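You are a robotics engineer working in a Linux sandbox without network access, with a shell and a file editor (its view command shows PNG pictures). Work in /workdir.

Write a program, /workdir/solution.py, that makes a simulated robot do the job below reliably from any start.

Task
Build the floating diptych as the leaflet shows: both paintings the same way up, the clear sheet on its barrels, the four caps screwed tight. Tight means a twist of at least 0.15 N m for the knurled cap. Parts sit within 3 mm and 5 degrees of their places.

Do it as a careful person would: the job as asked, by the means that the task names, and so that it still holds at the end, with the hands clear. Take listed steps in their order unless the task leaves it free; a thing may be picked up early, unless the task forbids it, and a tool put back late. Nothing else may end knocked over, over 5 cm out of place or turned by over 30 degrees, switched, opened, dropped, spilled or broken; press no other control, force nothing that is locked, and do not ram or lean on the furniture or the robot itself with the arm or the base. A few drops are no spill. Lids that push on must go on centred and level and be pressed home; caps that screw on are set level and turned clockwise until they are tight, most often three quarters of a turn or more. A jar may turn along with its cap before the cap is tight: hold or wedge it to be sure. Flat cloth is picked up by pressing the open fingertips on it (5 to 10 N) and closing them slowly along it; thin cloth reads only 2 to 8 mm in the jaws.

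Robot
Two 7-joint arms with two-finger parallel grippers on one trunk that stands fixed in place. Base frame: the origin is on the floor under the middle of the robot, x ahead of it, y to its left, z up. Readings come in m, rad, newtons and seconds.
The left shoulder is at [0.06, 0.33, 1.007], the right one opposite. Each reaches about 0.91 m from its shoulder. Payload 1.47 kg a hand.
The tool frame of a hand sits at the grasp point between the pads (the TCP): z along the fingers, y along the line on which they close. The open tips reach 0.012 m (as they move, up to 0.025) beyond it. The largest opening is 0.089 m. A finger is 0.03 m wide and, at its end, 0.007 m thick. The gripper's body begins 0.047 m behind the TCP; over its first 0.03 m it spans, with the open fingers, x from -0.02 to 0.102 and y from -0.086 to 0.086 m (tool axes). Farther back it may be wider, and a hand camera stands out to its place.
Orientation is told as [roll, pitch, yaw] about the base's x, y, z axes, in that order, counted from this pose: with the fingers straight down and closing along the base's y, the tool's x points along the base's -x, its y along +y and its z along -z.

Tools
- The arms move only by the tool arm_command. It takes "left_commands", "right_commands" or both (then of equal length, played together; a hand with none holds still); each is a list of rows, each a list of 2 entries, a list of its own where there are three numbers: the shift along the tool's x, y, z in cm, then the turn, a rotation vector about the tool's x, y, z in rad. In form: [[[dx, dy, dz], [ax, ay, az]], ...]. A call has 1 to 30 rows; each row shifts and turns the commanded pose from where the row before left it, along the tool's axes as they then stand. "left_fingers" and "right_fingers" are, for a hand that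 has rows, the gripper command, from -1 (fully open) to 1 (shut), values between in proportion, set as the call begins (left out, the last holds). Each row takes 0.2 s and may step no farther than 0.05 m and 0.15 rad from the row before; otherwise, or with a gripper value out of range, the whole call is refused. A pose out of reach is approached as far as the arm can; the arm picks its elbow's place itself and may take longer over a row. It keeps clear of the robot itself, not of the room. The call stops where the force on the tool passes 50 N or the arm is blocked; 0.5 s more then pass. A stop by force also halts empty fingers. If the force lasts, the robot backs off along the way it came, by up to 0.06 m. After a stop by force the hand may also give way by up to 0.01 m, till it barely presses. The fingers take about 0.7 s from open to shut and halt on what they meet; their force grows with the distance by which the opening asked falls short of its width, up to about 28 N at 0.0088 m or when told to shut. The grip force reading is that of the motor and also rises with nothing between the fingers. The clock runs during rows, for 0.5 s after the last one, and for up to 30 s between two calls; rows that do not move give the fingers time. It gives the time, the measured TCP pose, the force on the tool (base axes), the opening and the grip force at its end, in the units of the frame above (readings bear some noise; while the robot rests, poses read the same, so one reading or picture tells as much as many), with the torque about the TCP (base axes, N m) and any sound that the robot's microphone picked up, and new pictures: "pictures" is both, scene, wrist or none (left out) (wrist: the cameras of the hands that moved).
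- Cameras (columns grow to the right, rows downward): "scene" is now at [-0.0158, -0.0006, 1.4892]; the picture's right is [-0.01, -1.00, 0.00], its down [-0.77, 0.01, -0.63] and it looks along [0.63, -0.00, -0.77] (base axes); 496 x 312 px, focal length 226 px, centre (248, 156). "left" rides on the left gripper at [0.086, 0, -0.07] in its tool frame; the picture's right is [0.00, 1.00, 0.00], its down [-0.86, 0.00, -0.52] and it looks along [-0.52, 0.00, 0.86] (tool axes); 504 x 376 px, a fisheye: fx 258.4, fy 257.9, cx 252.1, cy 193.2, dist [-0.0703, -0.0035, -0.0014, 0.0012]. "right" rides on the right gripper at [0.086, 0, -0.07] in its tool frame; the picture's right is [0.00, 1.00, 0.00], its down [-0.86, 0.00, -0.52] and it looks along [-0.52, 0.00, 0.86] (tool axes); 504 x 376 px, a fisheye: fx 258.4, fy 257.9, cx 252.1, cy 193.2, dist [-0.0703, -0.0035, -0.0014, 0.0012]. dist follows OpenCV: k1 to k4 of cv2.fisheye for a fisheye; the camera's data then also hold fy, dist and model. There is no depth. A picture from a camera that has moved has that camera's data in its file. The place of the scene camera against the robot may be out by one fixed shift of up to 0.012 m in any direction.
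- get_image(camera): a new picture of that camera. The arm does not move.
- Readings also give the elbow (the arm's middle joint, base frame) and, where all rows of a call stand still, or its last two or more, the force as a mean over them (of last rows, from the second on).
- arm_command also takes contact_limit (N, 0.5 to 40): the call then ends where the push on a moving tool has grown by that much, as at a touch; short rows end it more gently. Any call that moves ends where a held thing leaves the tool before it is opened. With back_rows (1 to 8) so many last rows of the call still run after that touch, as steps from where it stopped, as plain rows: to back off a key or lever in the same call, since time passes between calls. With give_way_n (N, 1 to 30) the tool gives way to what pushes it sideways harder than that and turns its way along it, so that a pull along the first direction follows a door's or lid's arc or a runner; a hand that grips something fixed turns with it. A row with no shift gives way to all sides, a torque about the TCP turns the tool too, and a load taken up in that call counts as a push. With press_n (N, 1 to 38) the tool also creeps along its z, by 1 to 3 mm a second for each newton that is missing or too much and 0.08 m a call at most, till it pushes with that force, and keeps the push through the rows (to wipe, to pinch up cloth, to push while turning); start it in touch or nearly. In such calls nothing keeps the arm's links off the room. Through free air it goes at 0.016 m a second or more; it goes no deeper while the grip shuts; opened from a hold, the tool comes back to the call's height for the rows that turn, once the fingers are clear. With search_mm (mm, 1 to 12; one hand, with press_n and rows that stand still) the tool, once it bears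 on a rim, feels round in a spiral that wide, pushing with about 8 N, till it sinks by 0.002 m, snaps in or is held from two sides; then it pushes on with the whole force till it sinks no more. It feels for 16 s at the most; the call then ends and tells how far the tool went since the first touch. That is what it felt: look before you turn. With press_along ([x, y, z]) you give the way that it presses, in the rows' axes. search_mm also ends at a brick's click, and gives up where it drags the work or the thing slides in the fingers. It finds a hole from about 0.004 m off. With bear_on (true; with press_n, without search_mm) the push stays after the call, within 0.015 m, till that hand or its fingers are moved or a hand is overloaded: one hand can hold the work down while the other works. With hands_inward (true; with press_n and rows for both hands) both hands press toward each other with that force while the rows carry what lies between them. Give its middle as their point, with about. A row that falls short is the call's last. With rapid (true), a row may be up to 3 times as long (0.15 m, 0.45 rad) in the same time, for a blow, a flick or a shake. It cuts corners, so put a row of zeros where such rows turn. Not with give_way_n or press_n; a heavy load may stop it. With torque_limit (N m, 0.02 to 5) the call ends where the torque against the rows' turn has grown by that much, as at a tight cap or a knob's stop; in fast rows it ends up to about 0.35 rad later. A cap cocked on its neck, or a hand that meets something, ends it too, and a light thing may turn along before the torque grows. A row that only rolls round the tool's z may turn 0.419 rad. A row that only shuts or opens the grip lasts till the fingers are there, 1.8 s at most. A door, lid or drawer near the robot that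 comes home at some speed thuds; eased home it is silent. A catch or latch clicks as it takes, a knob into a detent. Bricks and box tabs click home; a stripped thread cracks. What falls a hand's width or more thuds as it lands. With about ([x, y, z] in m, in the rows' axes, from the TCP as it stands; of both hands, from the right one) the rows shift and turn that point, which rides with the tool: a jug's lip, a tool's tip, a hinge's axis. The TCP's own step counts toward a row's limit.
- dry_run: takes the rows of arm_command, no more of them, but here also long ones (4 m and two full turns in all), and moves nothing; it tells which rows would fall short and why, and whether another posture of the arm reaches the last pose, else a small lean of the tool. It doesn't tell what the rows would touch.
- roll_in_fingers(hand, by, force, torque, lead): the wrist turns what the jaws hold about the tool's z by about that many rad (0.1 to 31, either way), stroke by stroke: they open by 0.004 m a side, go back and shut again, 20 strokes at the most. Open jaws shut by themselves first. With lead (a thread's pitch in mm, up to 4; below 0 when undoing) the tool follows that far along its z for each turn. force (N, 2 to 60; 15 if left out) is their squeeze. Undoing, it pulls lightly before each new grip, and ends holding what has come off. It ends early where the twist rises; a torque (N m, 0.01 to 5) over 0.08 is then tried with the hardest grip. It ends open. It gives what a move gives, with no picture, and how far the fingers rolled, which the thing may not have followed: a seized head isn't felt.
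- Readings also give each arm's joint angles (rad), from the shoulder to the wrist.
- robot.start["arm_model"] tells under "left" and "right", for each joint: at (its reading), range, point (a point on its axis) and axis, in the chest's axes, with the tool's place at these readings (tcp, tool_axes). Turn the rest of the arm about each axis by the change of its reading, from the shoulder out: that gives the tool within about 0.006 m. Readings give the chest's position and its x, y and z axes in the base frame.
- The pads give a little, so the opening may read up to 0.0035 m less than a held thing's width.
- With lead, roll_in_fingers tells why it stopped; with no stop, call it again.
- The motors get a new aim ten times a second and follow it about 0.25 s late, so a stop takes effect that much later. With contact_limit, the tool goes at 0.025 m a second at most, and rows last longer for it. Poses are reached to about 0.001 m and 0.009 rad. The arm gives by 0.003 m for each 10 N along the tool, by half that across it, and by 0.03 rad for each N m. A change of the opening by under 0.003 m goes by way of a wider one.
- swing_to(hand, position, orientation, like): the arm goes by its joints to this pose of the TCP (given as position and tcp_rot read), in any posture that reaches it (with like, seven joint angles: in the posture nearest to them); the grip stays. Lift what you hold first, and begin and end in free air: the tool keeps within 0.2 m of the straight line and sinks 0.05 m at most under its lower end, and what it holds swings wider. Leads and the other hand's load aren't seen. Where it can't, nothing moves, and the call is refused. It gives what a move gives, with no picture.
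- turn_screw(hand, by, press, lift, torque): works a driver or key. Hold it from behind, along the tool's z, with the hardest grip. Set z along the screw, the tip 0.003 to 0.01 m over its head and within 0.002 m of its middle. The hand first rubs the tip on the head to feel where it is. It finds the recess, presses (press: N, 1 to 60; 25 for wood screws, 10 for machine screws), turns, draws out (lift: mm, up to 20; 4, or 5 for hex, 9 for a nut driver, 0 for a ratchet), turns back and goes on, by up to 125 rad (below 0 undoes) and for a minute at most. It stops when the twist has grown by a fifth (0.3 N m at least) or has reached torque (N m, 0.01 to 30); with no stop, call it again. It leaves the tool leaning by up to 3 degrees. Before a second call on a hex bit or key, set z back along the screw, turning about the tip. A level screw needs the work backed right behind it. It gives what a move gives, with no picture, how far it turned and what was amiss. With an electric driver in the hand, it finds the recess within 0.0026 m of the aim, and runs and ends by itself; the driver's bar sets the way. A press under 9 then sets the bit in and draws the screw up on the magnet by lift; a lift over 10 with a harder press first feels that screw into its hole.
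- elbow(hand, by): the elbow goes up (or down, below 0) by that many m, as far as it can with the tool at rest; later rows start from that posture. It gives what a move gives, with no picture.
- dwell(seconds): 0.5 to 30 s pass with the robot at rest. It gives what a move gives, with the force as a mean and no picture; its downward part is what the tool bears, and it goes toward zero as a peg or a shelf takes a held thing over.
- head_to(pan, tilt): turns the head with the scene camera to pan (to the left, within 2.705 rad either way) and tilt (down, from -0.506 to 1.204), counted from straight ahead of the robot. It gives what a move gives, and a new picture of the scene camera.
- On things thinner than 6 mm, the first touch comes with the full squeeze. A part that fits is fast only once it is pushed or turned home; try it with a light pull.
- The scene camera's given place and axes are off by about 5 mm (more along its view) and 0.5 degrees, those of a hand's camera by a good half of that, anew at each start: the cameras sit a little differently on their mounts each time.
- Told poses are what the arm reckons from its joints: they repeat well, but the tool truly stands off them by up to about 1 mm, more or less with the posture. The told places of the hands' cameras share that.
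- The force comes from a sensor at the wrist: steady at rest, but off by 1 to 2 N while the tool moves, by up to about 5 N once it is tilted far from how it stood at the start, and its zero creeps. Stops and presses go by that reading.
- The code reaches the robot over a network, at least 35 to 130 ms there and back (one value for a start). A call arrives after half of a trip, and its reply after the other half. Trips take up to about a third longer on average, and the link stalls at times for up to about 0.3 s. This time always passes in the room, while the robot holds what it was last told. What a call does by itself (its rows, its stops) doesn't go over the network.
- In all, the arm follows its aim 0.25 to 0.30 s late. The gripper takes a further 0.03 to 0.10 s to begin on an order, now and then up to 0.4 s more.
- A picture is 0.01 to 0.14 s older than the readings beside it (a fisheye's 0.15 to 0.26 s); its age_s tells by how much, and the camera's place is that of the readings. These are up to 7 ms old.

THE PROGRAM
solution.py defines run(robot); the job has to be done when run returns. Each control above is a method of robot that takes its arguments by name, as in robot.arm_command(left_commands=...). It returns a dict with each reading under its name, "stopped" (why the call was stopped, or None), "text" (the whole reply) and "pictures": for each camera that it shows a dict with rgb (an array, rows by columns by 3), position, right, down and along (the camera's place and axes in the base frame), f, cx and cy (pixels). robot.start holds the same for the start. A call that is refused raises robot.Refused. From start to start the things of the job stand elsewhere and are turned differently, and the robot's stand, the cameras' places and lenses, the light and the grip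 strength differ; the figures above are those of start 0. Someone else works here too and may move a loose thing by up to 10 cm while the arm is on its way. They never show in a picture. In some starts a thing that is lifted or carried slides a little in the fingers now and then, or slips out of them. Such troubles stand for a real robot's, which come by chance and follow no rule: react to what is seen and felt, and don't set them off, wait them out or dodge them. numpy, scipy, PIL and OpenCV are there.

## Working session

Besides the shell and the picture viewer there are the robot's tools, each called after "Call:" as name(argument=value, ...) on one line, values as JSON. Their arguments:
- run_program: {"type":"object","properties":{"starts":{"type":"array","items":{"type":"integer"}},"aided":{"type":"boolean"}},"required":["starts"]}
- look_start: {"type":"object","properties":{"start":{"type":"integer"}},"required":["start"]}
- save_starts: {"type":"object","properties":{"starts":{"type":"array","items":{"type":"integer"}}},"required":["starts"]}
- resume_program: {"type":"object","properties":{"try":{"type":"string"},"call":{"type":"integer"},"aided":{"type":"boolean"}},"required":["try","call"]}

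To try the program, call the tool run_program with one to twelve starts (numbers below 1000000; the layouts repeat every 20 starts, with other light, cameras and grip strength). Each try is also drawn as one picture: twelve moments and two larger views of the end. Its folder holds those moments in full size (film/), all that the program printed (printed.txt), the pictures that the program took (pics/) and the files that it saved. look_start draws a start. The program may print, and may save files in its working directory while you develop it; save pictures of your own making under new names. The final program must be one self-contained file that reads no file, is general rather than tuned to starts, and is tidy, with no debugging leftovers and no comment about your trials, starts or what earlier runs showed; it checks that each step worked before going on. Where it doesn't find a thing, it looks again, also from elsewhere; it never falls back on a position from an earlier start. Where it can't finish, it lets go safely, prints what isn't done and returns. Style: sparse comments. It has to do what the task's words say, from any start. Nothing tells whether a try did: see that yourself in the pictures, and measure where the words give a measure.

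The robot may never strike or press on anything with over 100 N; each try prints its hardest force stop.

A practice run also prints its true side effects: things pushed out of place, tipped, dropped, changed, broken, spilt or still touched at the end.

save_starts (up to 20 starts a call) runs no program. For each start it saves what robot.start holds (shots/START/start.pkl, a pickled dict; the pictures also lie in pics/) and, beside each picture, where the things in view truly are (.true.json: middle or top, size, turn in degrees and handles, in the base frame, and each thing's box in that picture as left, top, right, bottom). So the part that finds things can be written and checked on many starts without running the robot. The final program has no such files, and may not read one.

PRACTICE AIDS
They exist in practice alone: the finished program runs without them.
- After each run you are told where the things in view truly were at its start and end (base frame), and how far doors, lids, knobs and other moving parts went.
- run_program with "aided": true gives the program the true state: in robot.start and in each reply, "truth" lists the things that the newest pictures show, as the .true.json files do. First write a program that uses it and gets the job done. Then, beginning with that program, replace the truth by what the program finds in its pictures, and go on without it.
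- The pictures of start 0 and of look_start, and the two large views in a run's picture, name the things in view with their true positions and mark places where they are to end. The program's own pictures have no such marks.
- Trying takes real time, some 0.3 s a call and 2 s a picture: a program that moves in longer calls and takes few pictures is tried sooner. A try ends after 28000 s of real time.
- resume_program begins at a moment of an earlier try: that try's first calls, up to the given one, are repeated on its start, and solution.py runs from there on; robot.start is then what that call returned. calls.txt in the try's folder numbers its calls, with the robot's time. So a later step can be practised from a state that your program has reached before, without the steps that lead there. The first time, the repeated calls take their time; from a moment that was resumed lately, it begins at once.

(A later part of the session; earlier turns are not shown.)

```bash
cd /workdir && ls runs | tail -30; ls runs/027_start127 2>/dev/null; cat sim.py; cat t60.py
```

```text
024_start1054
024_start1055
024_start1059
025_start1061
025_start1063
025_start1067
025_start1068
025_start1071
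025_start1074
025_start1075
025_start1079
026_start1080
026_start1082
026_start1083
026_start1085
026_start1086
026_start1088
026_start1089
026_start1093
027_start120
027_start121
027_start122
027_start123
027_start124
027_start125
027_start126
027_start127
027_start128
027_start129
028_start127
calls.txt
film
film.png
pics
printed.txt
solution.py
# offline Job with a state taken from a logged picture
import pickle,types,glob,numpy as np
G={}
import sys
SRC=''.join(open(f).read() for f in sorted(glob.glob('/workdir/src/[1-8]0_*.py'))); open('/workdir/v/all.py','w').write(SRC)
G['__name__']='sim'
exec(compile(SRC,'/workdir/v/all.py','exec'),G); del G['__name__']
globals().update(G)
np.set_printoptions(precision=4,suppress=True,linewidth=200)
class L:
    on=True
    def __call__(s,*a):
        if s.on: print(*a)
G['log']=log=L()
G['kind_name']=kind_name=lambda kind:{PAINTING: "P", BARREL: "B", LYING: "L", CAP: "C", WHEEL: "W", FLIPPED: "F"}.get(kind, "T")
def pic(run,n):
    p,l,side,m,state,(tp,tR,w)=pickle.load(open(f'/workdir/runs/{run}/p_{n}.pkl','rb'))
    v=View(p,m,Pose(tp,tR),w); v.reply=l; v.side=side; v.state={k:Pose(*x) for k,x in state.items()}; v.m=m
    return v
def job_of(v,paintings=0,barrels=0,sheet=False,caps=0):
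    start=pickle.load(open(sorted(glob.glob('/workdir/shots/*/start.pkl'))[0],'rb'))
    job=Job(types.SimpleNamespace(start=start,Refused=KeyError)); sc=job.scene
    sc.board,sc.plaque,sc.leaflet,sc.sheet=(v.state[k] for k in ('board','plaque','leaflet','sheet'))
    sc.stand=sc.plaque@Pose.flat([-0.01,0.3,0.029])
    for name,y in list(POCKET_Y.items())[:paintings]: sc.seats.append(Part(PAINTING,Pose.flat([0,y,CANVAS[2]-2*POCKET[2]]),name))
    for s in STUDS[:barrels]: sc.seats.append(Part(BARREL,Pose.flat(s+EZ*BARREL_H/2),'barrel'))
    for s in STUDS[:caps]: sc.seats.append(Part(CAP,Pose.flat(s+EZ*0.033),'cap'))
    sc.sheet_on=sheet
    arm=job.left if v.side=='left' else job.right
    arm.pose,arm.width=v.tool,v.width
    return job
def truth(v,pat='cap|barrel|painting'):
    import re
    return [(t['name'],t['centre'],t['yaw'],t.get('tilt')) for t in v.reply.get('truth',[]) if re.search(pat,t['name'])]

from PIL import Image
def draw(v,outline=None,pose=None,sc=2,crop=None,reach=2,txt=''):
    im=v.image.copy(); im[v.clear==0]=im[v.clear==0]*0.7+[50,0,0]
    im=cv2.resize(im.clip(0,255).astype(np.uint8),None,fx=sc,fy=sc,interpolation=cv2.INTER_CUBIC)
    if outline is not None:
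        local,normal,found,w=find_edges(v,pose,outline,reach)
        uv=v.project(pose.at(local)); r=((found-uv)*normal).sum(1)
        for a,ri,wi in zip(uv,r,w):
            cv2.circle(im,tuple(((a+0.5)*sc-0.5).round().astype(int).tolist()),1,(0,255,0) if abs(ri)<0.9 and wi>0.15 else (255,0,0),-1)
    if crop:
        c=((v.project(pose.p)+0.5)*sc).round().astype(int); k=crop*sc
        im=np.pad(im,((k,k),(k,k),(0,0)))[max(0,c[1]):max(0,c[1])+2*k,max(0,c[0]):max(0,c[0])+2*k]
        im=np.pad(im,((0,2*k-im.shape[0]),(0,2*k-im.shape[1]),(0,0)))
    im=np.ascontiguousarray(im); cv2.putText(im,txt,(2,12),0,0.4,(255,255,0),1)
    return im
def grid(ims,cols,out='/workdir/v/a.png'):
    ims=list(ims); h=max(i.shape[0] for i in ims); w=max(i.shape[1] for i in ims)
    ims=[np.pad(i,((0,h-i.shape[0]),(0,w-i.shape[1]),(0,0))) for i in ims]
    ims+=[np.zeros_like(ims[0])]*(-len(ims)%cols)
    Image.fromarray(np.vstack([np.hstack(ims[i:i+cols]) for i in range(0,len(ims),cols)])).save(out)
from sim import *
import json
def opic(run,name,mount=None,width=0.0889):
    d=json.load(open(f'runs/{run}/pics/{name}.json')); d['rgb']=np.array(Image.open(f'runs/{run}/pics/{name}.png').convert('RGB'))
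    ref=pic('028_start127',10)
    u,_,vt=np.linalg.svd(np.array([d[k] for k in ('right','down','along')]).T)
    R=u@vt@(ref.tool.R.T@ref.told.R).T
    return View(d,mount,Pose(np.array(d['position'])-R@HAND_CAMERA,R),width)
if __name__=='__main__':
    run='027_start127'
    views=[opic(run,n+'_right') for n in ('028','030','033','035','042')]
    start=Pose.flat([0.435,0.12,0.766])
    rough=fit(views,plaque_skyline,start,level_spread(0.01,0.02,0.05),(12,8,4,2),mount=np.zeros(6),blur=1e-3)
    print(rough.pose.p,rough.share,rough.count,rough.mount*1000)
    for z in (0.7657,0.764,0.762,0.768):
        f=fit(views,plaque_skyline,Pose(np.r_[rough.pose.p[:2],z],rough.pose.R),[0.01,0.01,1e-4,0.001,0.001,0.05],(10,4,2,2),mount=rough.mount,blur=1e-3)
        print(z,f.pose.p,f.pose.yaw,f.share,f.count,f.mount*1000)
        for n,w in (('089',.056),('091',.056),('098',.056),('106',.064),('128',.056),('140',.064),('143',.088)):
            v=opic(run,n+'_right',f.mount,w)
            if w<0.06: v=v.without([v.tool.at([0,0,0.021]+corners(CANVAS))])
            g=fit([v],plaque_outline,f.pose.levelled(),level_spread(0.0015,1e-5,0.015),(5,3,2),blur=1e-3)
            print('   ',n,(g.pose.p-f.pose.p)*1000,round(g.pose.yaw,3),round(g.share,2),g.count)
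```

```bash
cd /workdir && sed -n 520,960p solution.py
```

```text
    return turned_outline(eye, profile, GOLD, 40)


def wheel_outline(eye):
    """A cap on its side, with its closed face toward x."""
    return [on_side(samples) for samples in cap_outline(eye[::-1])]


@dataclass(frozen=True, eq=False)
class Kind:
    """A kind of loose part: its shape, how it is searched for and how it is gripped."""
    name: str
    outline: Callable
    half: np.ndarray
    round: bool
    face: float
    turns: list
    step: float
    least_score: float
    least_share: float
    tilts: tuple = ()
    tip_height: float = 0.003

    @property
    def width(self):
        return 2 * self.half[1]

    def extent(self, axes, direction):
        """How far the part reaches from its centre in this direction."""
        d = np.abs(direction @ axes)
        return float(np.hypot(*d[:2]) * self.half[0] + d[2] * self.half[2] if self.round else d @ self.half)


PAINTING = Kind("painting", painting_outline, CANVAS, False, face=CANVAS[2], turns=yaws(0, 22, PI / 45), step=0.0015,
                least_score=0.19, least_share=0.8, tilts=(0.1, 0.19, 0.28), tip_height=0.006)
BARREL = Kind("barrel", barrel_outline, np.array([BARREL_R, BARREL_R, BARREL_H / 2]), True, face=BARREL_H / 2,
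              turns=[np.eye(3)], step=0.0012, least_score=0.45, least_share=0.75)
LYING = Kind("barrel", lying_barrel_outline, np.array([BARREL_H / 2, BARREL_R, BARREL_R]), False, face=0.0,
             turns=yaws(0, 6, PI / 13), step=0.0015, least_score=0.5, least_share=0.6)
CAP = Kind("cap", cap_outline, np.array([CAP_R, CAP_R, CAP_H / 2]), True, face=0.0, turns=[np.eye(3)], step=0.0015,
           least_score=0.6, least_share=0.5, tilts=(0.58,))
WHEEL = Kind("cap", wheel_outline, np.array([CAP_H / 2, CAP_R, CAP_R]), False, face=0.0, turns=LYING.turns, step=0.0015,
             least_score=0.5, least_share=0.5)
FLIPPED = replace(CAP)
UPENDED = {LYING: BARREL, FLIPPED: WHEEL, WHEEL: CAP}

SLANTS = [rot(EZ * k * 2 * PI / count) @ rot(EY * tilt)
          for tilt, count in ((0.0, 1), (0.4, 8), (0.8, 12), (1.2, 16), (PI / 2, 17)) for k in range(count)]
TUMBLED_BARREL = replace(BARREL, outline=tumbled_barrel_outline, face=0.0, turns=SLANTS, step=0.001)
TUMBLED_CAP = replace(CAP, turns=SLANTS, least_score=0.55, least_share=0.7)
TUMBLED = (TUMBLED_BARREL, TUMBLED_CAP)


@dataclass(eq=False)
class Part:
    kind: Kind
    pose: Pose
    name: str
    score: float = 1.0

    def leans(self):
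        return self.kind in TUMBLED or self.kind.round and self.pose.tilt > 0.07

    def is_ready(self):
        """Whether the part can go to its seat as it lies."""
        return not self.leans() and self.kind not in UPENDED

    def rank(self):
        return self.score + 0.35 * (self.kind is PAINTING) + 0.15 * (self.kind is CAP) - 0.1 * (self.kind is WHEEL)

    def solid(self):
        return solid(self.pose, self.kind.half, self.kind.round)

    def hull(self, margin=0.0):
        return self.pose.at(corners(self.kind.half + margin))


def has_its_colour(view, kind, pose):
    """Parts on their sides have like outlines, but only the caps are of brass."""
    colours, _ = view.sample(view.project(pose.p + np.r_[corners(0.003), corners(0.006)])[None])
    red, _, blue = np.log(colours[0].T + 3)
    return kind not in (LYING, WHEEL) or (np.percentile(red - blue, 80) > 0.35) == (kind is WHEEL)


def face_shades(view, face):
    """The brightness in the middle of a cap's face and around that."""
    circles = np.stack([ring(0 * EZ, r, LIGHT, 12)[:, 0] for r in (0.0005, 0.0015, 0.003, 0.005, 0.007, 0.0085)])
    shades = np.log(view.sample(view.project(face.at(circles)))[0] @ LIGHT + 10)
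    return shades[:3], shades[3:]


def read_cap(view, merit, kind, found):
    """Tells a cap's closed face, which is plain, from its threaded one, and amends a reading by that."""
    if kind is CAP:
        middle, around = face_shades(view, found.pose @ Pose.flat(EZ * CAP_H / 2))
        if middle.min() < np.percentile(around, 25) - 0.3 and found.pose.tilt < 0.07:
            return merit, FLIPPED, found
        return merit + 0.15 * (np.std([middle, around]) < 0.1), CAP, found
    side = unit(found.pose.local(view.eye.p))[0]
    if kind is WHEEL and abs(side) > 0.3:
        middle, around = face_shades(view, found.pose @ Pose(np.sign(side) * EX * CAP_H / 2, rot(EY * PI / 2)))
        if (np.abs(middle - np.median(around)).max() > 0.2) == (side > 0):
            found.pose = found.pose @ Pose.flat([0, 0, 0], PI)
    return merit, kind, found


def read_painting(view, part):
    """Names a painting by the hues of its ends and turns its x to the sky; false if they are alike."""
    patch = np.array([[x, y, CANVAS[2]] for x in (0.028, 0.033, 0.038) for y in np.linspace(-0.02, 0.02, 7)])
    hues = []
    for end in (1, -1):
        colours, _ = view.sample(view.project(part.pose.at(patch * [end, 1, 1]))[None])
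        red, green, blue = np.log(np.median(colours[0], 0) + 3)
        hues.append(np.array([red - green, blue - green]))
    match = {SUMMER: (hues[0] - hues[1]) @ [0.0, 1.0], EVENING: (hues[0] - hues[1]) @ [0.95, -0.3]}
    part.name = max(match, key=lambda name: abs(match[name]))
    if match[part.name] < 0:
        part.pose = part.pose @ Pose.flat([0, 0, 0], PI)
    return abs(match[part.name]) > 0.25


# ---------------------------------------------------------------- what lies where

class Scene:
    """The board, plaque, leaflet and sheet, the loose parts and the parts built in so far."""

    def __init__(self):
        self.board = self.plaque = self.leaflet = self.sheet = self.stand = None
        self.sheet_on = False
        self.sightings = []
        self.refuted = []
        self.seats = []

    @property
    def loose(self):
        """The likeliest sightings, as many of each name as are still to be built in."""
        ranked = sorted(self.sightings, key=Part.rank, reverse=True)
        return [part for name in KIT for part in [p for p in ranked if p.name == name][:self.lacking(name)]]

    def lacking(self, *names):
        return sum(KIT[name] for name in names) - sum(seat.name in names for seat in self.seats)

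    @property
    def table(self):
        return self.board.p[2] - 2 * BOARD[2]

    @property
    def cruise(self):
        return self.board.p[2] + CRUISE

    def carry_height(self, points):
        """Loads go low, so that they can't fall far, except near the plaque and the sheet's stand."""
        beside = [norm(np.maximum(np.abs(pose.local(points)) - PLAQUE, 0)[:, :2]) for pose in (self.plaque, self.stand)]
        return self.board.p[2] + np.interp(np.minimum(*beside), [0.05, 0.11], [CRUISE, CARRY])

    def built(self):
        return [Part(part.kind, self.plaque @ part.pose, part.name) for part in self.seats]

    def ledges(self):
        """The raised surfaces, from low to high, as (top face, half size, height of the step)."""
        tops = [(self.plaque, PLAQUE)]
        if self.sheet_on:
            tops = [(self.plaque.moved(EZ * (SHEET_HEIGHT + SHEET[2])), SHEET)]
        ledges = [(self.board, BOARD, 2 * BOARD[2])] + [(top, half, top.p[2] - self.board.p[2]) for top, half in tops]
        return ledges + [(part.pose.moved(EZ * CANVAS[2]), CANVAS, 2 * (CANVAS[2] - POCKET[2]))
                         for part in self.built() if part.kind is PAINTING and not self.sheet_on]

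    def height(self, point):
        tops = [top.p[2] for top, half, _ in self.ledges() if (np.abs(top.local(point)) < half)[:2].all()]
        return max(tops, default=self.table)

    def may_lie_at(self, point):
        x, y, _ = self.board.local(point)
        on_stand = (np.abs(self.stand.local(point)) < SHEET - 0.015)[:2].all()
        return -BOARD[0] - 0.06 < x < BOARD[0] + 0.28 and abs(y) < BOARD[1] + 0.25 and not on_stand

    def by_the_work(self, point):
        return all((np.abs(self.plaque.local(point)) < PLAQUE + 0.02)[:2])

    def look_alikes(self):
        """Hulls of the fixed things that could be taken for loose parts."""
        kind = CAP if self.sheet_on else BARREL
        return [self.leaflet_hull(), *(part.hull(0.001) for part in self.built() if part.kind is kind)]

    def leaflet_hull(self):
        back = LEAFLET_HEIGHT * math.tan(LEAFLET_LEAN)
        return self.leaflet.at([[x, s * (LEAFLET_HALF_WIDTH + 0.003), z] for s in (-1, 1)
                                for x, z in ((-0.003, 0), (back, LEAFLET_HEIGHT), (LEAFLET_DEPTH, 0))])

    def from_leaflet(self, points):
        half = np.array([LEAFLET_DEPTH / 2, LEAFLET_HALF_WIDTH, LEAFLET_HEIGHT / 2])
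        block = solid(self.leaflet @ Pose.flat(half * [1, 0, 1]), half)(points)
        face = self.leaflet.local(points) @ [-math.cos(LEAFLET_LEAN), 0, math.sin(LEAFLET_LEAN)]
        return np.maximum(block, face) - 0.005

    def room(self, points, but=None):
        """The least distance from these points to anything that stands on the table."""
        points = points.reshape(-1, 3)
        least = self.from_leaflet(points).min()
        low = points[points[:, 2] < self.cruise + 0.02]
        if len(low):
            solids = [part.solid() for part in self.loose + self.built() if part is not but]
            solids += [solid(self.plaque.moved(-EZ * 0.013), PLAQUE)]
            post = np.array([0.003, 0.003, STUD_HEIGHT])
            solids += [solid(self.plaque @ Pose.flat(stud), post, round_=True) for stud in STUDS]
            solids += [solid(self.stand.moved(-EZ * 0.023), SHEET + EZ * 0.023)]
            least = min(least, *(distance(low).min() for distance in solids))
        return least

    def headroom(self, points):
        """The least height of these points over the surface below them."""
        floor = np.full(len(points), self.table)
        for top, half, _ in self.ledges():
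            floor[(np.abs(top.local(points)) < half + 0.002)[:, :2].all(1)] = top.p[2]
        return (points[:, 2] - floor).min()

    def level_rests(self, view, kind, seen):
        """Where a part on this line of sight would stand on each surface that can bear it."""
        rests = []
        for level in sorted({self.table, *(top.p[2] for top, _, _ in self.ledges())}):
            p = view.slide(seen.at(EZ * kind.face), level + kind.half[2] + kind.face) - EZ * kind.face
            rest = Pose(p, seen.levelled().R)
            footprint = rest.at(corners(kind.half - 0.004))
            if any(abs(self.height(p + nudge) - level) < 1e-4 for nudge in corners(0.004)) \
                    and max(map(self.height, footprint)) < level + 1e-4:
                rests.append(rest)
        return rests

    def tipped_rests(self, view, kind, seen):
        """How a part on this line of sight would lie if it leant on the edge of the board or plaque."""
        rests = []
        for top, half, drop in self.ledges():
            local = top.local(seen.p)[:2]
            beyond = np.abs(local) - half[:2]
            way = np.maximum(beyond, 0) if beyond.min() > 0 else beyond == beyond.max()
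            outward = top.R[:, :2] @ unit(way * np.sign(local))
            extent = kind.extent(seen.R, outward)
            if -0.006 < beyond.max() < extent + 0.004:
                for tilt in kind.tilts:
                    axes = rot(np.cross(EZ, outward) * tilt) @ seen.R
                    z = top.p[2] - drop + kind.extent(axes, EZ)
                    face = view.slide(seen.at(EZ * kind.face), z + kind.face)
                    rests.append(Pose(face - axes[:, 2] * kind.face, axes))
        return rests

    def kinds_left(self, on_plaque):
        """The kinds that a loose part can still be; on the work it may lie at any slant."""
        kinds = [PAINTING] * (self.lacking(*POCKET_Y) > 0) + [BARREL, LYING] * (self.lacking("barrel") > 0)
        return kinds + [CAP, WHEEL] + [TUMBLED_CAP if self.sheet_on else TUMBLED_BARREL] * on_plaque

    def settle(self, view, kind, seen):
        """Fits a sighting, on the surface that suits its size in the picture best."""
        if kind in TUMBLED:
            return fit([view], kind.outline, seen, [0.003, 0.003, 0.004, 0.2, 0.2, 0.2], (3, 2, 2))
        found = fit([view], kind.outline, seen, level_spread(0.004, 0.004, 0.1), (3, 2))
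        rests = self.level_rests(view, kind, found.pose)
        found.pose = min(rests, key=lambda rest: abs(rest.p[2] - found.pose.p[2]), default=found.pose)
        return found

    def spot(self, view, middle, half, on_plaque=False):
        """Notes the loose parts that the picture shows about middle, on the plaque or else beside it."""
        hulls, level = self.look_alikes(), self.height(self.plaque.p) + 0.002
        if not on_plaque:
            hulls.append(self.plaque.at(corners(PLAQUE + 0.002) - EZ * PLAQUE[2]))
            hulls += [part.hull(0.002) for part in self.built() if part.kind.round]
            level = self.table + BOARD[2]
        view = view.without(hulls)
        for kind in self.kinds_left(on_plaque):
            centre = np.r_[middle[:2], level + kind.half[2]]
            hits = search(view, kind.outline, centre, half, kind.step, kind.turns, 8, kind.least_score, kind.face)
            for score, pose in hits:
                found = self.settle(view, kind, pose)
                pose = found.pose
                if kind in TUMBLED:
                    likely = self.by_the_work(pose.p) and found.good(kind.least_share, 25)
                else:
                    likely = self.may_lie_at(pose.p) and found.good(0.35, 25 if kind is PAINTING else 9)
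                if not likely or any(built.kind.name == kind.name and apart(built.pose.p, pose.p) < 0.017
                                     for built in self.built()):
                    continue
                doubts = sum(old.kind.name == kind.name and apart(old.pose.p, pose.p) < 0.02 for old in self.refuted)
                part = Part(kind, pose, kind.name, (score - kind.least_score) * found.share - 0.15 * doubts)
                if read_painting(view, part) if kind is PAINTING else has_its_colour(view, kind, pose):
                    self.note(part)

    def note(self, new):
        """Of two sightings in one place, keeps the likelier."""
        def covers(a, b):
            doubtful = a.kind is PAINTING and b.kind is not PAINTING and a.score < 0.1
            return not doubtful and a.solid()(np.r_[b.pose.p[:2], a.pose.p[2]]) < 0.008

        rivals = [old for old in self.sightings if covers(old, new) or covers(new, old)]
        if all(new.rank() > old.rank() for old in rivals):
            self.sightings = [old for old in self.sightings if old not in rivals] + [new]

    def appeal(self, part):
        """How much to prefer a part: most if it is in the way on the work, then if it lies ready and is well seen."""
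        in_the_way = self.height(part.pose.p) > self.board.p[2] + 0.001 and part.score > 0.15
        return 4 * min(part.rank(), 0.2) + 3 * part.is_ready() + 10 * in_the_way

    def forget(self, part):
        self.sightings = [other for other in self.sightings if other is not part]

    def refute(self, part):
        """Forgets a sighting that came to nothing, and trusts later ones in its place less."""
        self.forget(part)
        self.refuted.append(part)

    def readings(self, view, kind, guess):
        """Fits of a part near the guess, standing level or leaning on a ledge, as (merit, kind, fit)."""
        groups = [yaws(guess.yaw, 3, 0.05)] if kind is PAINTING else [[turn] for turn in kind.turns]
        least = max(0.15, kind.least_score - 0.1)
        for _, seen in itertools.chain(*(search(view, kind.outline, guess.p, 0.014, 0.001, turns, 1, least, kind.face)
                                         for turns in groups)):
            if not has_its_colour(view, kind, seen):
                continue
            if kind in TUMBLED:
                found = self.settle(view, kind, seen)
                if found.count >= 25:
                    yield found.share - 0.12, kind, found
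                continue
            level_rests, tipped_rests = self.level_rests(view, kind, seen), self.tipped_rests(view, kind, seen)
            for rest in level_rests:
                level = fit([view], kind.outline, rest, level_spread(0.003, 0.001, 0.1), (3, 2, 2))
                merit = level.share + 0.06 - 50 * abs(level.pose.p[2] - rest.p[2])
                level.pose.p = view.slide(level.pose.at(EZ * kind.face), rest.p[2] + kind.face) - EZ * kind.face
                yield merit, kind, level
            for rest in tipped_rests + [seen] * (kind is PAINTING or not (tipped_rests or level_rests)):
                for _, pose in search(view, kind.outline, rest.p, 0.008, 0.001, [rest.R], top=kind.face):
                    rise, tilt = (0.0012, 0.05) if kind is CAP else (0.002, 0.1)
                    tipped = fit([view], kind.outline, pose, [0.004, 0.004, rise, tilt, tilt, 0.05], (5, 4, 3, 2, 2))
                    yield tipped.share, kind, tipped

    def tumbled_painting(self, view, part, half):
        """The best fit, about the part's place, of a painting that may lie askew on top of other things."""
        others = [other for other in self.loose if other.kind is PAINTING and other.name != part.name]
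        view = view.without(other.hull(0.001) for other in others + self.built())
        best, middle = Fit(part.pose, 0.0, 0, None), np.r_[part.pose.p[:2], self.height(part.pose.p) + CANVAS[2]]
        ways = (EX, -EX, EY, -EY)
        leans = [0 * EX] + [0.25 * way for way in ways], [0.65 * way for way in ways]
        for lean, rise in [(lean, rise) for group in leans for rise in (0.0, 0.012, -0.012, 0.024) for lean in group]:
            turns = [turn @ rot(lean) for turn in PAINTING.turns]
            for _, pose in search(view, painting_outline, middle + EZ * rise, half, 0.002, turns, 2, top=CANVAS[2]):
                found = fit([view], painting_outline, pose, [0.004, 0.004, 0.006, 0.15, 0.15, 0.05], (6, 5, 4, 3, 2, 2))
                if found.count > best.count and unit(found.pose.local(view.eye.p))[2] > 0.3:
                    best = found
            if best.good(0.95, 80):
                break
        return best

    def examine(self, view, part):
        """Measures a part from close by; tells whether it is still there."""
        view = view.without(self.look_alikes())
        kinds = [kind for kind in self.kinds_left(self.by_the_work(part.pose.p))
                 if (kind is PAINTING) == (part.kind is PAINTING)]
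        tries = [read_cap(view, *entry) for kind in kinds for entry in self.readings(view, kind, part.pose)]
        if part.kind is PAINTING and not any(found.good(0.9) for _, _, found in tries):
            found = self.tumbled_painting(view, part, 0.04)
            tries.append((found.share - 0.05, PAINTING, found))
        tries = [entry for entry in tries if entry[2].good(entry[1].least_share)]
        if tries:
            _, part.kind, best = max(tries, key=lambda entry: entry[0])
            part.pose, part.name, part.score = best.pose, part.kind.name, 1.0
            if part.kind is not PAINTING or read_painting(view, part):
                return True
        self.refute(part)
        return False

    def track_plaque(self, view, hidden=(), anywhere=False):
        """Measures the plaque anew, by the sheet once that is on; gives how far it moved, or None if unseen.

        Only a view of the whole plaque will do to search for it anywhere.
        """
        small = [part.hull() for part in self.loose + self.built() if part.kind is not PAINTING]
        view = view.without([*hidden, *small])
        outline, rise, blur = (sheet_outline, SHEET_HEIGHT, 0.25) if self.sheet_on else (plaque_outline, 0.0, 1e-3)
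        before = self.plaque.moved(EZ * rise)
        fits = [fit([view], outline, before, level_spread(0.0015, 1e-5, 0.015), (5, 3, 2), blur=blur)]
        if anywhere:
            for _, pose in search(view, outline, before.p, 0.13, 0.002, yaws(before.yaw, 16, 0.035), 3, least=0.3):
                fits.append(fit([view], outline, pose, level_spread(0.004, 1e-5, 0.04), (6, 3, 2), blur=blur))
        found = max(fits, key=Fit.support)
        if not found.good(0.7, 60 if anywhere else 20):
            return None
        self.plaque = found.pose.moved(-EZ * rise)
        return max(apart(found.pose.at(stud), before.at(stud)) for stud in STUDS)


# ---------------------------------------------------------------- the arms

WRIST_LENGTH, WRIST_OFFSET, ARM_SPAN = 0.247, 0.076, 0.636
TWIST_LIMIT = 2.7
ROW_SHIFT, ROW_TURN, ROWS = 0.045, 0.14, 30
TOUCHED, SLIPPED, TWISTED = "as much as was asked", "left the tool", "torque asked"


def divide(start, goal, shift, between=None):
    """Poses no more than a row apart, on the straight way or else from between(share)."""
    between = between or functools.partial(start.toward, goal)
    count = max(1, math.ceil(max(norm(goal.p - start.p) / shift, start.angle_to(goal) / ROW_TURN)))
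    while True:
        poses = [between(k / count) for k in range(1, count)] + [goal]
        if all(a.angle_to(b) < ROW_TURN * 1.05 for a, b in zip([start] + poses, poses)):
            return poses
        count += 1 + count // 8


def rows(poses):
    steps = [a.inverse() @ b for a, b in zip(poses, poses[1:])]
    return [[(step.p * 100).tolist(), rotvec(step.R).tolist()] for step in steps]


def play(paths, opening=None, rest=0, **options):
    """Moves the arms along their paths together; gives why they stopped short, if they did."""
    length = max(map(len, paths.values())) + rest
    paths = {arm: [arm.pose, *path] for arm, path in paths.items()}
    paths = {arm: (path + path[-1:] * length)[:length + 1] for arm, path in paths.items()}
    for first in range(0, length, ROWS):
        orders = {arm.side + "_commands": rows(path[first:first + ROWS + 1]) for arm, path in paths.items()}
        if opening is not None:
            orders.update({arm.side + "_fingers": 1 - 2 * opening / FULL_OPENING for arm in paths})
        reply = next(iter(paths)).robot.arm_command(**orders, **options)
        for arm in paths:
            arm.read(reply)
        if reply["stopped"]:
            return reply["stopped"]
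    return None


def move(goals, shift=ROW_SHIFT, **options):
    """Straight moves of one hand or of both in step."""
    count = max(len(divide(arm.pose, goal, shift)) for arm, goal in goals.items())
    shares = np.arange(1, count + 1) / count
    return play({arm: [arm.pose.toward(goal, share) for share in shares] for arm, goal in goals.items()}, **options)


def lower(goals, top, force=4.0):
    """Takes the hands to top above their goals, then down until they touch; gives where each ends from its goal."""
    heights = [top, *np.linspace(top, 0, math.ceil(top / 0.004) + 1)]
    stopped = play({arm: [goal.moved(EZ * z) for z in heights] for arm, goal in goals.items()}, contact_limit=force)
    if stopped and TOUCHED not in stopped:
```

```bash
cd /workdir && sed -n 960,1440p solution.py
```

```text
    if stopped and TOUCHED not in stopped:
        raise Mishap(stopped)
    return np.array([arm.pose.p - goal.p for arm, goal in goals.items()])


def feel_for_hole(goals, rim, through, force=4.0, probes=30):
    """Lowers a load that may be held up at rim over its goal, until it gets below through.

    After each miss the hands aim where the hole is then likeliest to be.
    """
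    steps = np.arange(-16, 17) * 0.00025
    places = np.stack(np.broadcast_arrays(steps[:, None], steps, 0.0), -1)
    chance = (1 + (norm(places) / 0.0018) ** 2) ** -2.5
    for _ in range(probes):
        aim = places[np.unravel_index(gaussian_filter(chance, 2).argmax(), chance.shape)] - EZ * 0.003
        landed = aim + lower({arm: goal.moved(aim) for arm, goal in goals.items()}, rim + 0.006, force)
        if landed[:, 2].max() < through:
            return True
        chance *= 1 - 0.9 * np.exp(-(norm(places - landed.mean(0) * [1, 1, 0]) / 0.0009) ** 4)
    return False


class Arm:
    def __init__(self, robot, side, scene):
        self.robot, self.side, self.scene = robot, side, scene
        self.sign = 1 if side == "left" else -1
        self.shoulder = np.add(robot.start["chest position"], robot.start["arm_model"][side]["point"][1])
        self.home = Pose(self.shoulder + [0.24, self.sign * 0.2, 0.02], tool_axes(0.0))
        self.mount = np.zeros(6)
        self.load = np.zeros((0, 3))
        self.read(robot.start)

    def read(self, reply):
        axes = Rotation.from_euler("xyz", reply[self.side + "_tcp_rot"]).as_matrix() @ tool_axes(PI)
        self.pose = Pose(np.array(reply[self.side + "_position"], float), axes)
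        self.width = reply[self.side + "_width"]
        self.swivel = reply[self.side + "_joint angles"][2]
        self.force = np.array(reply[self.side + "_force"], float)

    @property
    def stride(self):
        return 0.028 if len(self.load) else ROW_SHIFT

    def look(self):
        reply = self.robot.get_image(camera=self.side)
        return View(reply["pictures"][self.side], self.mount, self.pose, self.width)

    def move(self, goal, **options):
        return move({self: goal}, **options)

    def set_fingers(self, opening):
        return play({self: []}, opening, rest=4)

    def swing_home(self):
        """Brings the arm into the posture that all later moves keep: elbow up, camera outward."""
        like = [-self.sign * self.azimuth(self.home), -0.3, 0, 2.1, 0, 1.3, 0]
        orientation = Rotation.from_matrix(self.home.R @ tool_axes(PI).T).as_euler("xyz").tolist()
        reply = self.robot.swing_to(hand=self.side, position=self.home.p.tolist(), orientation=orientation, like=like)
        self.read(reply)

    def go_home(self):
        if not self.is_at(self.home, 0.02):
            self.travel(self.home)
            if abs(self.swivel) > 0.3:
                self.swing_home()

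    def azimuth(self, pose):
        return heading(pose.p - WRIST_LENGTH * pose.R[:, 2] - self.shoulder)

    def posture(self, pose):
        """The tool's lean from straight down, and its twist from facing away from the shoulder."""
        lean = turn_between(-EZ, pose.R[:, 2])
        return lean, wrap(heading(rot(-lean) @ pose.R[:, 0]) - self.azimuth(pose))

    def posed(self, p, lean, twist):
        azimuth = self.azimuth(Pose(p, rot(lean) @ tool_axes(0.0)))
        return Pose(p, rot(lean) @ tool_axes(azimuth + twist))

    def wrist_joint(self, pose):
        outward = self.posed(pose.p, self.posture(pose)[0], 0.0).R[:, 0]
        return pose.p - WRIST_LENGTH * pose.R[:, 2] - WRIST_OFFSET * outward

    def reaches(self, pose, slack=0.0):
        wrist = pose.p - WRIST_LENGTH * pose.R[:, 2]
        return (norm(self.wrist_joint(pose) - self.shoulder) < ARM_SPAN + slack
                and apart(wrist, self.shoulder) > 0.16 - 2 * slack
                and abs(self.posture(pose)[1]) < TWIST_LIMIT + 20 * slack)

    def leaning(self, pose, about):
        """The pose, turned about a point by the least lean that brings it within reach."""
        axis = np.cross(unit((pose.p - self.shoulder) * [1, 1, 0]), EZ)
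        for angle in sorted(np.arange(-0.4, 0.9, 0.08), key=abs):
            leant = Pose(about + rot(axis * angle) @ (pose.p - about), rot(axis * angle) @ pose.R)
            if self.reaches(leant):
                return leant
        raise Mishap("a viewpoint is out of reach")

    def points(self, pose, *widths):
        joint = self.wrist_joint(pose) + 0.055 * np.r_[np.eye(3), -np.eye(3), unit(corners(1))]
        return np.r_[pose.at(np.r_[hand_points(*(round(w, 3) for w in widths or [self.width])), self.load]), joint]

    def load_hulls(self):
        return [self.pose.at(self.load)] if len(self.load) else []

    def raised(self, pose, *widths):
        """The pose straight above at which hand and load pass over everything but the leaflet."""
        points = self.points(pose, *widths)
        needed = self.scene.carry_height(points) if len(self.load) else self.scene.cruise
        return pose.moved(EZ * max(0.0, (needed - points[:, 2]).max()))

    def arc(self, start, goal):
        (lean_a, twist_a), (lean_b, twist_b) = self.posture(start), self.posture(goal)
        return divide(start, goal, self.stride, lambda s: self.posed(
            start.p + s * (goal.p - start.p), lean_a + s * (lean_b - lean_a), twist_a + s * (twist_b - twist_a)))

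    def route(self, goal, widths):
        """A way at cruising height to the goal, with detours if the leaflet or the shoulder is in between."""
        start, sink = self.raised(self.pose, *widths), EZ * (0.1 if len(self.load) else 0.0)

        def gap(pose):
            return self.scene.from_leaflet(self.points(pose, *widths)).min()

        needed = min(0.02, gap(start) - 0.002, gap(goal) - 0.002)
        aside = [np.zeros(3)] + [self.scene.leaflet.R @ way * length for length in (0.07, 0.15) for way in
                                 (-EX, self.sign * EY, unit(self.sign * EY - EX), EX)]
        for first, last in sorted(itertools.product(aside, aside), key=lambda pair: norm(np.array(pair)).sum()):
            stops = [self.pose, start, start.moved(first), goal.moved(last), goal]
            path = [self.raised(pose.moved(-sink), *widths) if leg else pose
                    for leg, (a, b) in enumerate(zip(stops, stops[1:]))
                    if norm(a.p - b.p) + a.angle_to(b) > 1e-6 for pose in self.arc(a, b)]
            if all(self.reaches(pose, 0.01) and gap(pose) >= min(needed, gap(self.pose)) for pose in path):
                return path[:-1] + [goal]
        raise Mishap("there is no clear way for the hand")

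    def travel(self, goal, opening=None):
        """Goes over the table to the goal, or to cruising height above it, and comes to rest."""
        widths = (self.width, opening or self.width)
        goal = self.raised(goal, *widths)
        path = self.route(goal, widths)
        shift = min(0.049, 1.2 * self.stride)
        path = [pose for a, b in zip([self.pose] + path, path) for pose in divide(a, b, shift)]
        stopped = play({self: path}, opening, rest=2)
        if not stopped and not self.is_at(goal, 0.003):
            stopped = self.move(goal, rest=3)
        if stopped or not self.is_at(goal, 0.01):
            raise Mishap(stopped or "the hand fell short")

    def is_at(self, pose, within):
        return norm(self.pose.p - pose.p) < within and self.pose.angle_to(pose) < 7 * within

    def lower(self, goal, top, force=4.0):
        """Comes straight down on the goal from top above it; gives how far short it stopped."""
        if not self.is_at(goal.moved(EZ * top), 0.008):
            self.move(goal.moved(EZ * top), shift=0.02)
        return lower({self: goal}, top, force)[0, 2]

    def let_go(self, opening):
        self.set_fingers(opening)
        self.load = np.zeros((0, 3))
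        self.move(self.raised(self.pose), rest=2)


# ---------------------------------------------------------------- the job

@dataclass
class Grip:
    """A way to take a part; tool is the tool's pose in the part's frame.

    An askew grip takes it across its corners, and serves only to move it into the open.
    """
    cost: float
    tool: Pose
    pitch: float
    width: float
    opening: float
    upends: bool
    askew: bool


@dataclass
class Plan:
    cost: float
    arm: Arm
    grip: Grip
    tool: Pose
    direct: bool

    def bars(self, tool, grip):
        """Whether another grip would meet what the fingers met on this one."""
        alike = apart(tool.p, self.tool.p) < 0.02 and abs(tool.R[:, 1] @ self.tool.R[:, 1]) > 0.96
        return alike and grip.opening > self.grip.opening - 0.004


@dataclass
class Hold:
    """A part in a hand; offset is the part's pose in the tool's frame."""
    arm: Arm
    part: Part
    grip: Grip
    offset: Pose

    @property
    def pose(self):
        return self.arm.pose @ self.offset

    @property
    def axes(self):
        """Along the pads, across them and up."""
        across = self.arm.pose.R[:, 1]
        along = unit(np.cross(across, EZ))
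        return np.stack([along, across, np.cross(along, across)], 1)

    def is_empty(self):
        return self.arm.width < self.grip.width - 0.0026

    def is_firm(self):
        return not self.is_empty() and (self.grip.askew or self.arm.width < self.grip.width + 0.0026)

    def set_pose(self, pose):
        self.offset = self.arm.pose.inverse() @ pose
        self.arm.load = self.offset.at(corners(self.part.kind.half))

    def tool_for(self, pose):
        return pose @ self.offset.inverse()


def crowding(gap, wanted=0.012):
    return 60 * max(0.0, wanted - gap) + (4 - 300 * gap) * (gap < 0.003)


@functools.lru_cache(maxsize=None)
def grips(kind, leans):
    """The ways to take a part, cheapest first.

    To upend a part, the camera's side is lowered and the fingers keep off the end that becomes its foot.
    """
    on_its_side, found = kind in (LYING, WHEEL), []
    square = 6 if on_its_side else 1 if kind.round and not leans else 12
    for sector, pitch, lift, shift in itertools.product(
            range(0, 24, 12 if kind is PAINTING else 1), (0.0, 0.15, -0.15, 0.3, -0.3, 0.45, 0.6, 0.75),
            (0.0, 0.003, 0.006, 0.009), (0.0, 0.008, -0.008, 0.011, -0.011)):
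        axes, askew = tool_axes(sector * PI / 12, pitch), sector % square > 0
        upends = kind in UPENDED and pitch <= 0 and not shift and not askew and (kind.round or sector % 12 == 0)
        if upends:
            along = kind.half[0] - 0.0165 - 0.006 * pitch
            cost = 3 * abs(pitch + 0.15) + 2 * (kind is WHEEL and sector > 0)
        else:
            along = np.clip(-0.025 * pitch, -0.007, 0.007) + shift
            cost = 2.5 * pitch ** 2 + 10000 * shift ** 2 + 3 * (kind in UPENDED) + 1.5 * askew
        height = kind.tip_height + lift - kind.half[2] + 0.015 * abs(math.sin(pitch)) + along * math.sin(pitch)
        if height < (-0.001 if on_its_side else kind.half[2] - 0.004) and (upends or abs(along) < 0.0115):
            span = 2 * kind.extent(np.eye(3), axes[:, 1])
            width = 2 * kind.half[:2].min() if askew else span
            tool = Pose(EZ * height - axes @ [along, 0, fingertip(span)], axes)
            found += [Grip(cost + 120 * lift + extra, tool, pitch, width, span + slack, upends, askew)
                      for slack, extra in ((0.017, 0.0), (0.008, 1.0))]
    return sorted(found, key=lambda grip: grip.cost)


class Job:
    def __init__(self, robot):
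        self.robot = robot
        self.scene = Scene()
        self.arms = self.left, self.right = Arm(robot, "left", self.scene), Arm(robot, "right", self.scene)
        self.hold = None
        self.lost = None
        self.blocked = []
        self.sheet_grip = None
        self.surveys = 0
        self.random = np.random.default_rng(0)

    def attempt(self, what, tries, step, *arguments):
        for _ in range(tries):
            try:
                return step(*arguments)
            except (Mishap, self.robot.Refused) as mishap:
                print(f"Trouble with {what}: {mishap}.")
                self.free_hands()
        raise Stuck(f"{what} failed {tries} times")

    def use(self, arm):
        """Takes the other hand out of the way, and sets this arm's elbow right if it has wandered."""
        (self.left if arm is self.right else self.right).go_home()
        if abs(arm.swivel) > 0.7 and not self.hold:
            arm.go_home()
        return arm

    def free_hands(self):
        """Sets down what a hand still holds, and lifts the hands."""
        if self.sheet_grip:
            self.return_sheet()
        hold = self.hold
        if hold and not hold.is_empty():
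            try:
                self.put_aside()
            except (Mishap, self.robot.Refused):
                hold.arm.move(hold.arm.pose.moved(-EZ * 0.09), contact_limit=4)
        if self.hold:
            hold.part.pose = hold.pose
            self.hold, self.lost = None, (hold.arm, hold.part)
            hold.arm.let_go(hold.grip.opening)
        for arm in self.arms:
            arm.load = np.zeros((0, 3))
            if self.scene.board is not None and norm(arm.raised(arm.pose).p - arm.pose.p) > 0.002:
                arm.move(arm.raised(arm.pose))

    # -------- getting bearings

    def overview(self):
        """Finds the large things roughly with the head camera."""
        scene = self.scene
        for pan, tilt in ((0.0, 0.9), (0.25, 0.8), (-0.25, 1.0), (0.0, 0.7)):
            view = View(self.robot.head_to(pan=pan, tilt=tilt)["pictures"]["scene"])
            middle = np.array([0.55, 0.0, TABLE_GUESS + 2 * (BOARD[2] + PLAQUE[2])])
            plaque = search(view, empty_plaque_outline, middle, (0.3, 0.45), 0.004, yaws(0, 6, 0.08), least=0.5)
            if not plaque:
                continue
            scene.plaque = fit([view], empty_plaque_outline, plaque[0][1], level_spread(0.01, 1e-5, 0.1), (3, 2)).pose
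            base = scene.plaque.p - EZ * 2 * PLAQUE[2]
            board = search(view, board_outline, base, 0.15, 0.005, yaws(0, 10, 0.02), least=0.3)
            leaflet = search(view, functools.partial(leaflet_outline, share=0.3), base + [0.22, 0, -2 * BOARD[2]],
                             (0.17, 0.3), 0.005, yaws(0, 9, 0.05), least=0.45)
            sheets = search(view.without([scene.plaque.at(corners(PLAQUE + 0.01))]), sheet_outline, base + EZ * 0.047,
                            (0.15, 0.45), 0.004, yaws(0, 5, 0.08), count=3, least=0.08)
            if board and leaflet and sheets:
                scene.board = board[0][1]
                spread = level_spread(0.01, 1e-5, 0.05)
                scene.leaflet = fit([view], leaflet_outline, leaflet[0][1], spread, (4, 3, 2)).pose
                return [scene.plaque.inverse() @ pose for _, pose in sheets]
        raise Stuck("the plaque, the board, the leaflet or the sheet is not to be seen")

    def view_of(self, arm, target, facing, height, pitch=0.0, opening=FULL_OPENING):
        """A picture with the target in its middle and the fingertips about height over it."""
        axes = tool_axes(facing, pitch)
        pose = arm.leaning(Pose(target + axes @ [0.5 * height - 0.02, 0, -height], axes), target)
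        for _ in range(15):
            if self.scene.from_leaflet(arm.points(pose, opening or arm.width)).min() > 0.03:
                break
            pose = pose.moved(-self.scene.leaflet.R[:, 0] * 0.015)
        self.use(arm).travel(pose, opening)
        return arm.look()

    def sight_plaque(self, view):
        """Finds the empty plaque with a hand camera; a small shift is the head camera's error, and common to all."""
        scene = self.scene
        turns = yaws(scene.plaque.yaw, 10, 0.04)
        found = search(view, empty_plaque_outline, scene.plaque.p, 0.13, 0.002, turns, least=0.3)
        if not found:
            self.overview()
            raise Mishap("the plaque is not where it was seen")
        shift = found[0][1].p - scene.plaque.p
        scene.plaque = found[0][1]
        if norm(shift) < 0.035:
            scene.board, scene.leaflet = scene.board.moved(shift), scene.leaflet.moved(shift)

    def calibrate(self, arm):
        """Feels the plaque's height, then fits its pose and the camera's mount to pictures from several sides."""
        scene, views = self.scene, []
        outward = heading(scene.plaque.p - arm.shoulder)
        for twist, height, aside in ((0, 0.2, 0), (-1.9, 0.11, 0), (0, 0.075, -0.05), (1.9, 0.11, 0), (0, 0.075, 0.05)):
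            views.append(self.view_of(arm, scene.plaque.at(EY * aside * arm.sign), outward - arm.sign * twist, height))
            if len(views) == 1:
                self.sight_plaque(views[0])
        rough = fit(views, plaque_skyline, scene.plaque, level_spread(0.01, 0.02, 0.05), (12, 8, 4, 2),
                    mount=arm.mount, blur=1e-3)
        if not rough.good(0.6, 200):
            raise Mishap("the pictures of the plaque disagree")
        spot = Pose(rough.pose.at([0, arm.sign * STUDS[0][1], fingertip(0.016) - 0.016]), tool_axes(rough.pose.yaw))
        arm.travel(spot, 0.016)
        above = arm.lower(spot, 0.032, force=3) - 0.016
        arm.move(arm.raised(arm.pose))
        if abs(above) > 0.013:
            raise Mishap("the plaque was not felt where it was seen")
        found = fit(views, plaque_skyline, rough.pose.moved(EZ * above), [0.01, 0.01, 1e-4, 0.001, 0.001, 0.05],
                    (10, 4, 2, 2), mount=rough.mount, blur=1e-3)
        if not found.good(0.7, 200):
            raise Mishap("the plaque's felt height doesn't agree with its pictures")
        rise = EZ * (found.pose.p[2] - scene.plaque.p[2])
        scene.board, scene.leaflet = scene.board.moved(rise), scene.leaflet.moved(rise)
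        arm.mount, scene.plaque = found.mount, found.pose.levelled()

    def find_sheet(self, guesses):
        scene = self.scene
        for guess in guesses:
            arm = self.left if scene.plaque.local(guess.p)[1] > -0.1 else self.right
            for _ in range(2):
                view = self.view_of(arm, guess.p, guess.yaw, 0.115)
                if apart(guess.p, scene.plaque.p) > 0.2:
                    view = view.without([scene.plaque.at(corners(PLAQUE + 0.003) - EZ * PLAQUE[2])])
                for _, pose in search(view, sheet_outline, guess.p, 0.13, 0.002, yaws(guess.yaw, 10, 0.04), least=0.25):
                    found = fit([view], sheet_outline, pose, level_spread(0.005, 0.003, 0.05), (5, 3, 2))
                    if found.good(0.65, 50) and apart(pose.p, guess.p) < 0.03:
                        scene.sheet, scene.stand = found.pose, scene.stand or found.pose
                        return
                    guess = pose
        raise Mishap("the clear sheet is not to be seen")

    def survey(self):
        """Looks over the table for loose parts; later rounds look from other sides and farther."""
        scene, later = self.scene, self.surveys > 0
        self.surveys += 1
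        spots = [(self.right, -0.06, 0.03), (self.right, -0.08, -0.19), (self.right, -0.07, -0.43),
                 (self.right, 0.14, -0.45), (self.right, 0.12, -0.27)]
        if self.surveys % 3 == 0:
            spots += [(self.left, 0.04, 0.13), (self.left, -0.08, 0.33)]
        views = []
        for arm, x, y in spots:
            spot = scene.board.at([x, y, 0]) + later * self.random.normal(0, 0.025, 3) * [1, 1, 0]
            facing = scene.board.yaw + arm.sign * (PI / 2 if self.surveys % 2 else 0.5)
            views.append((spot, self.view_of(arm, spot, facing, 0.22, -0.25)))
        if not later:
            pictures = [view for _, view in views]
            board = fit(pictures, board_outline, scene.board, level_spread(0.02, 1e-5, 0.03), (16, 8, 4, 2))
            leaflet = fit(pictures, leaflet_outline, scene.leaflet, level_spread(0.01, 1e-5, 0.04), (12, 6, 3, 2))
            scene.board = board.pose if board.good(0.4) else scene.board
            scene.leaflet = leaflet.pose if leaflet.good(0.4) else scene.leaflet
        scene.sightings = []
        for spot, view in views:
            scene.spot(view, spot, 0.22)
        if later:
            scene.spot(views[0][1], scene.plaque.p, PLAQUE[:2], on_plaque=True)

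    def get_bearings(self):
        for arm in self.arms:
            arm.swing_home()
        sheets = self.overview()
        self.attempt("calibrating the left camera", 4, self.calibrate, self.left)
        self.attempt("finding the sheet", 2, self.find_sheet, [self.scene.plaque @ pose for pose in sheets])
        self.attempt("calibrating the right camera", 4, self.calibrate, self.right)

    def refind_plaque(self, arm):
        scene = self.scene
        for twist, height in ((0.0, 0.16), (-1.2, 0.2), (1.2, 0.24)):
            view = self.view_of(arm, scene.plaque.p, heading(scene.plaque.p - arm.shoulder) + twist * arm.sign, height,
                                opening=None if self.hold else FULL_OPENING)
            if scene.track_plaque(view, arm.load_hulls(), anywhere=True) is not None:
                return
        raise Mishap("the plaque is not to be seen")

    # -------- picking up

    def seat_tool(self, hold, seat):
        """The best tool pose that puts the held part on its seat, with its cost."""
        arm, kind, options = hold.arm, hold.part.kind, []
        for yaw in np.arange(24) * PI / 12 if kind.round else [0.0]:
            tool = hold.tool_for(self.scene.plaque @ seat @ Pose.flat([0, 0, 0], yaw))
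            if arm.reaches(tool) and arm.reaches(tool.moved(EZ * HOVER)):
                options.append((0.15 * arm.posture(tool)[1] ** 2, tool))
        least, best = math.inf, None
        for cost, tool in sorted(options, key=lambda option: option[0]):
            if cost < least:
                gap = self.scene.room(tool.at(hand_points(round(hold.grip.width + 0.008, 3))), but=hold.part)
                cost += 100 * max(0.0, 0.003 - gap) + 10 * (gap < -0.003)
            if cost < least:
                least, best = cost, tool
        return least, best

    def plan_pick(self, part, seat, near=None):
        """The cheapest grip that is clear of everything, if there is one; near is a tool pose to keep close to."""
        scene, best, least, seat_costs = self.scene, None, 12.0, {}
        frame = Pose.flat(part.pose.p, heading(part.pose.R[:, 2])) if part.leans() else part.pose
        for grip, arm in itertools.product(grips(part.kind, part.leans()), (self.right, self.left)):
            if grip.cost >= least:
                break
            tool = frame @ grip.tool
            cost = grip.cost + 0.8 * (arm is self.left)
            cost += 0.3 * tool.angle_to(near) if near else self.random.uniform(0, 0.05)
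            if cost >= least or apart(tool.p, arm.shoulder) > 0.9:
                continue
            cost += 0.03 * arm.posture(tool)[1] ** 2 + 6 * sum(old.bars(tool, grip) for old in self.blocked)
            if cost >= least or not (arm.reaches(tool) and arm.reaches(tool.moved(EZ * CRUISE))):
                continue
            points = arm.points(tool, grip.opening, grip.width)
            if scene.headroom(points) < 0.002:
                continue
            leaflet = scene.from_leaflet(np.r_[points, points + EZ * CRUISE]).min()
            cost += crowding(scene.room(points, but=part)) + crowding(leaflet, 0.03) + 10 * (leaflet < 0)
            direct = part.is_ready()
            if direct and cost < least:
                offset = tool.inverse() @ part.pose
                key = (arm, *np.round(np.r_[offset.p, offset.R[:, 2 if part.kind.round else 0]], 3))
```

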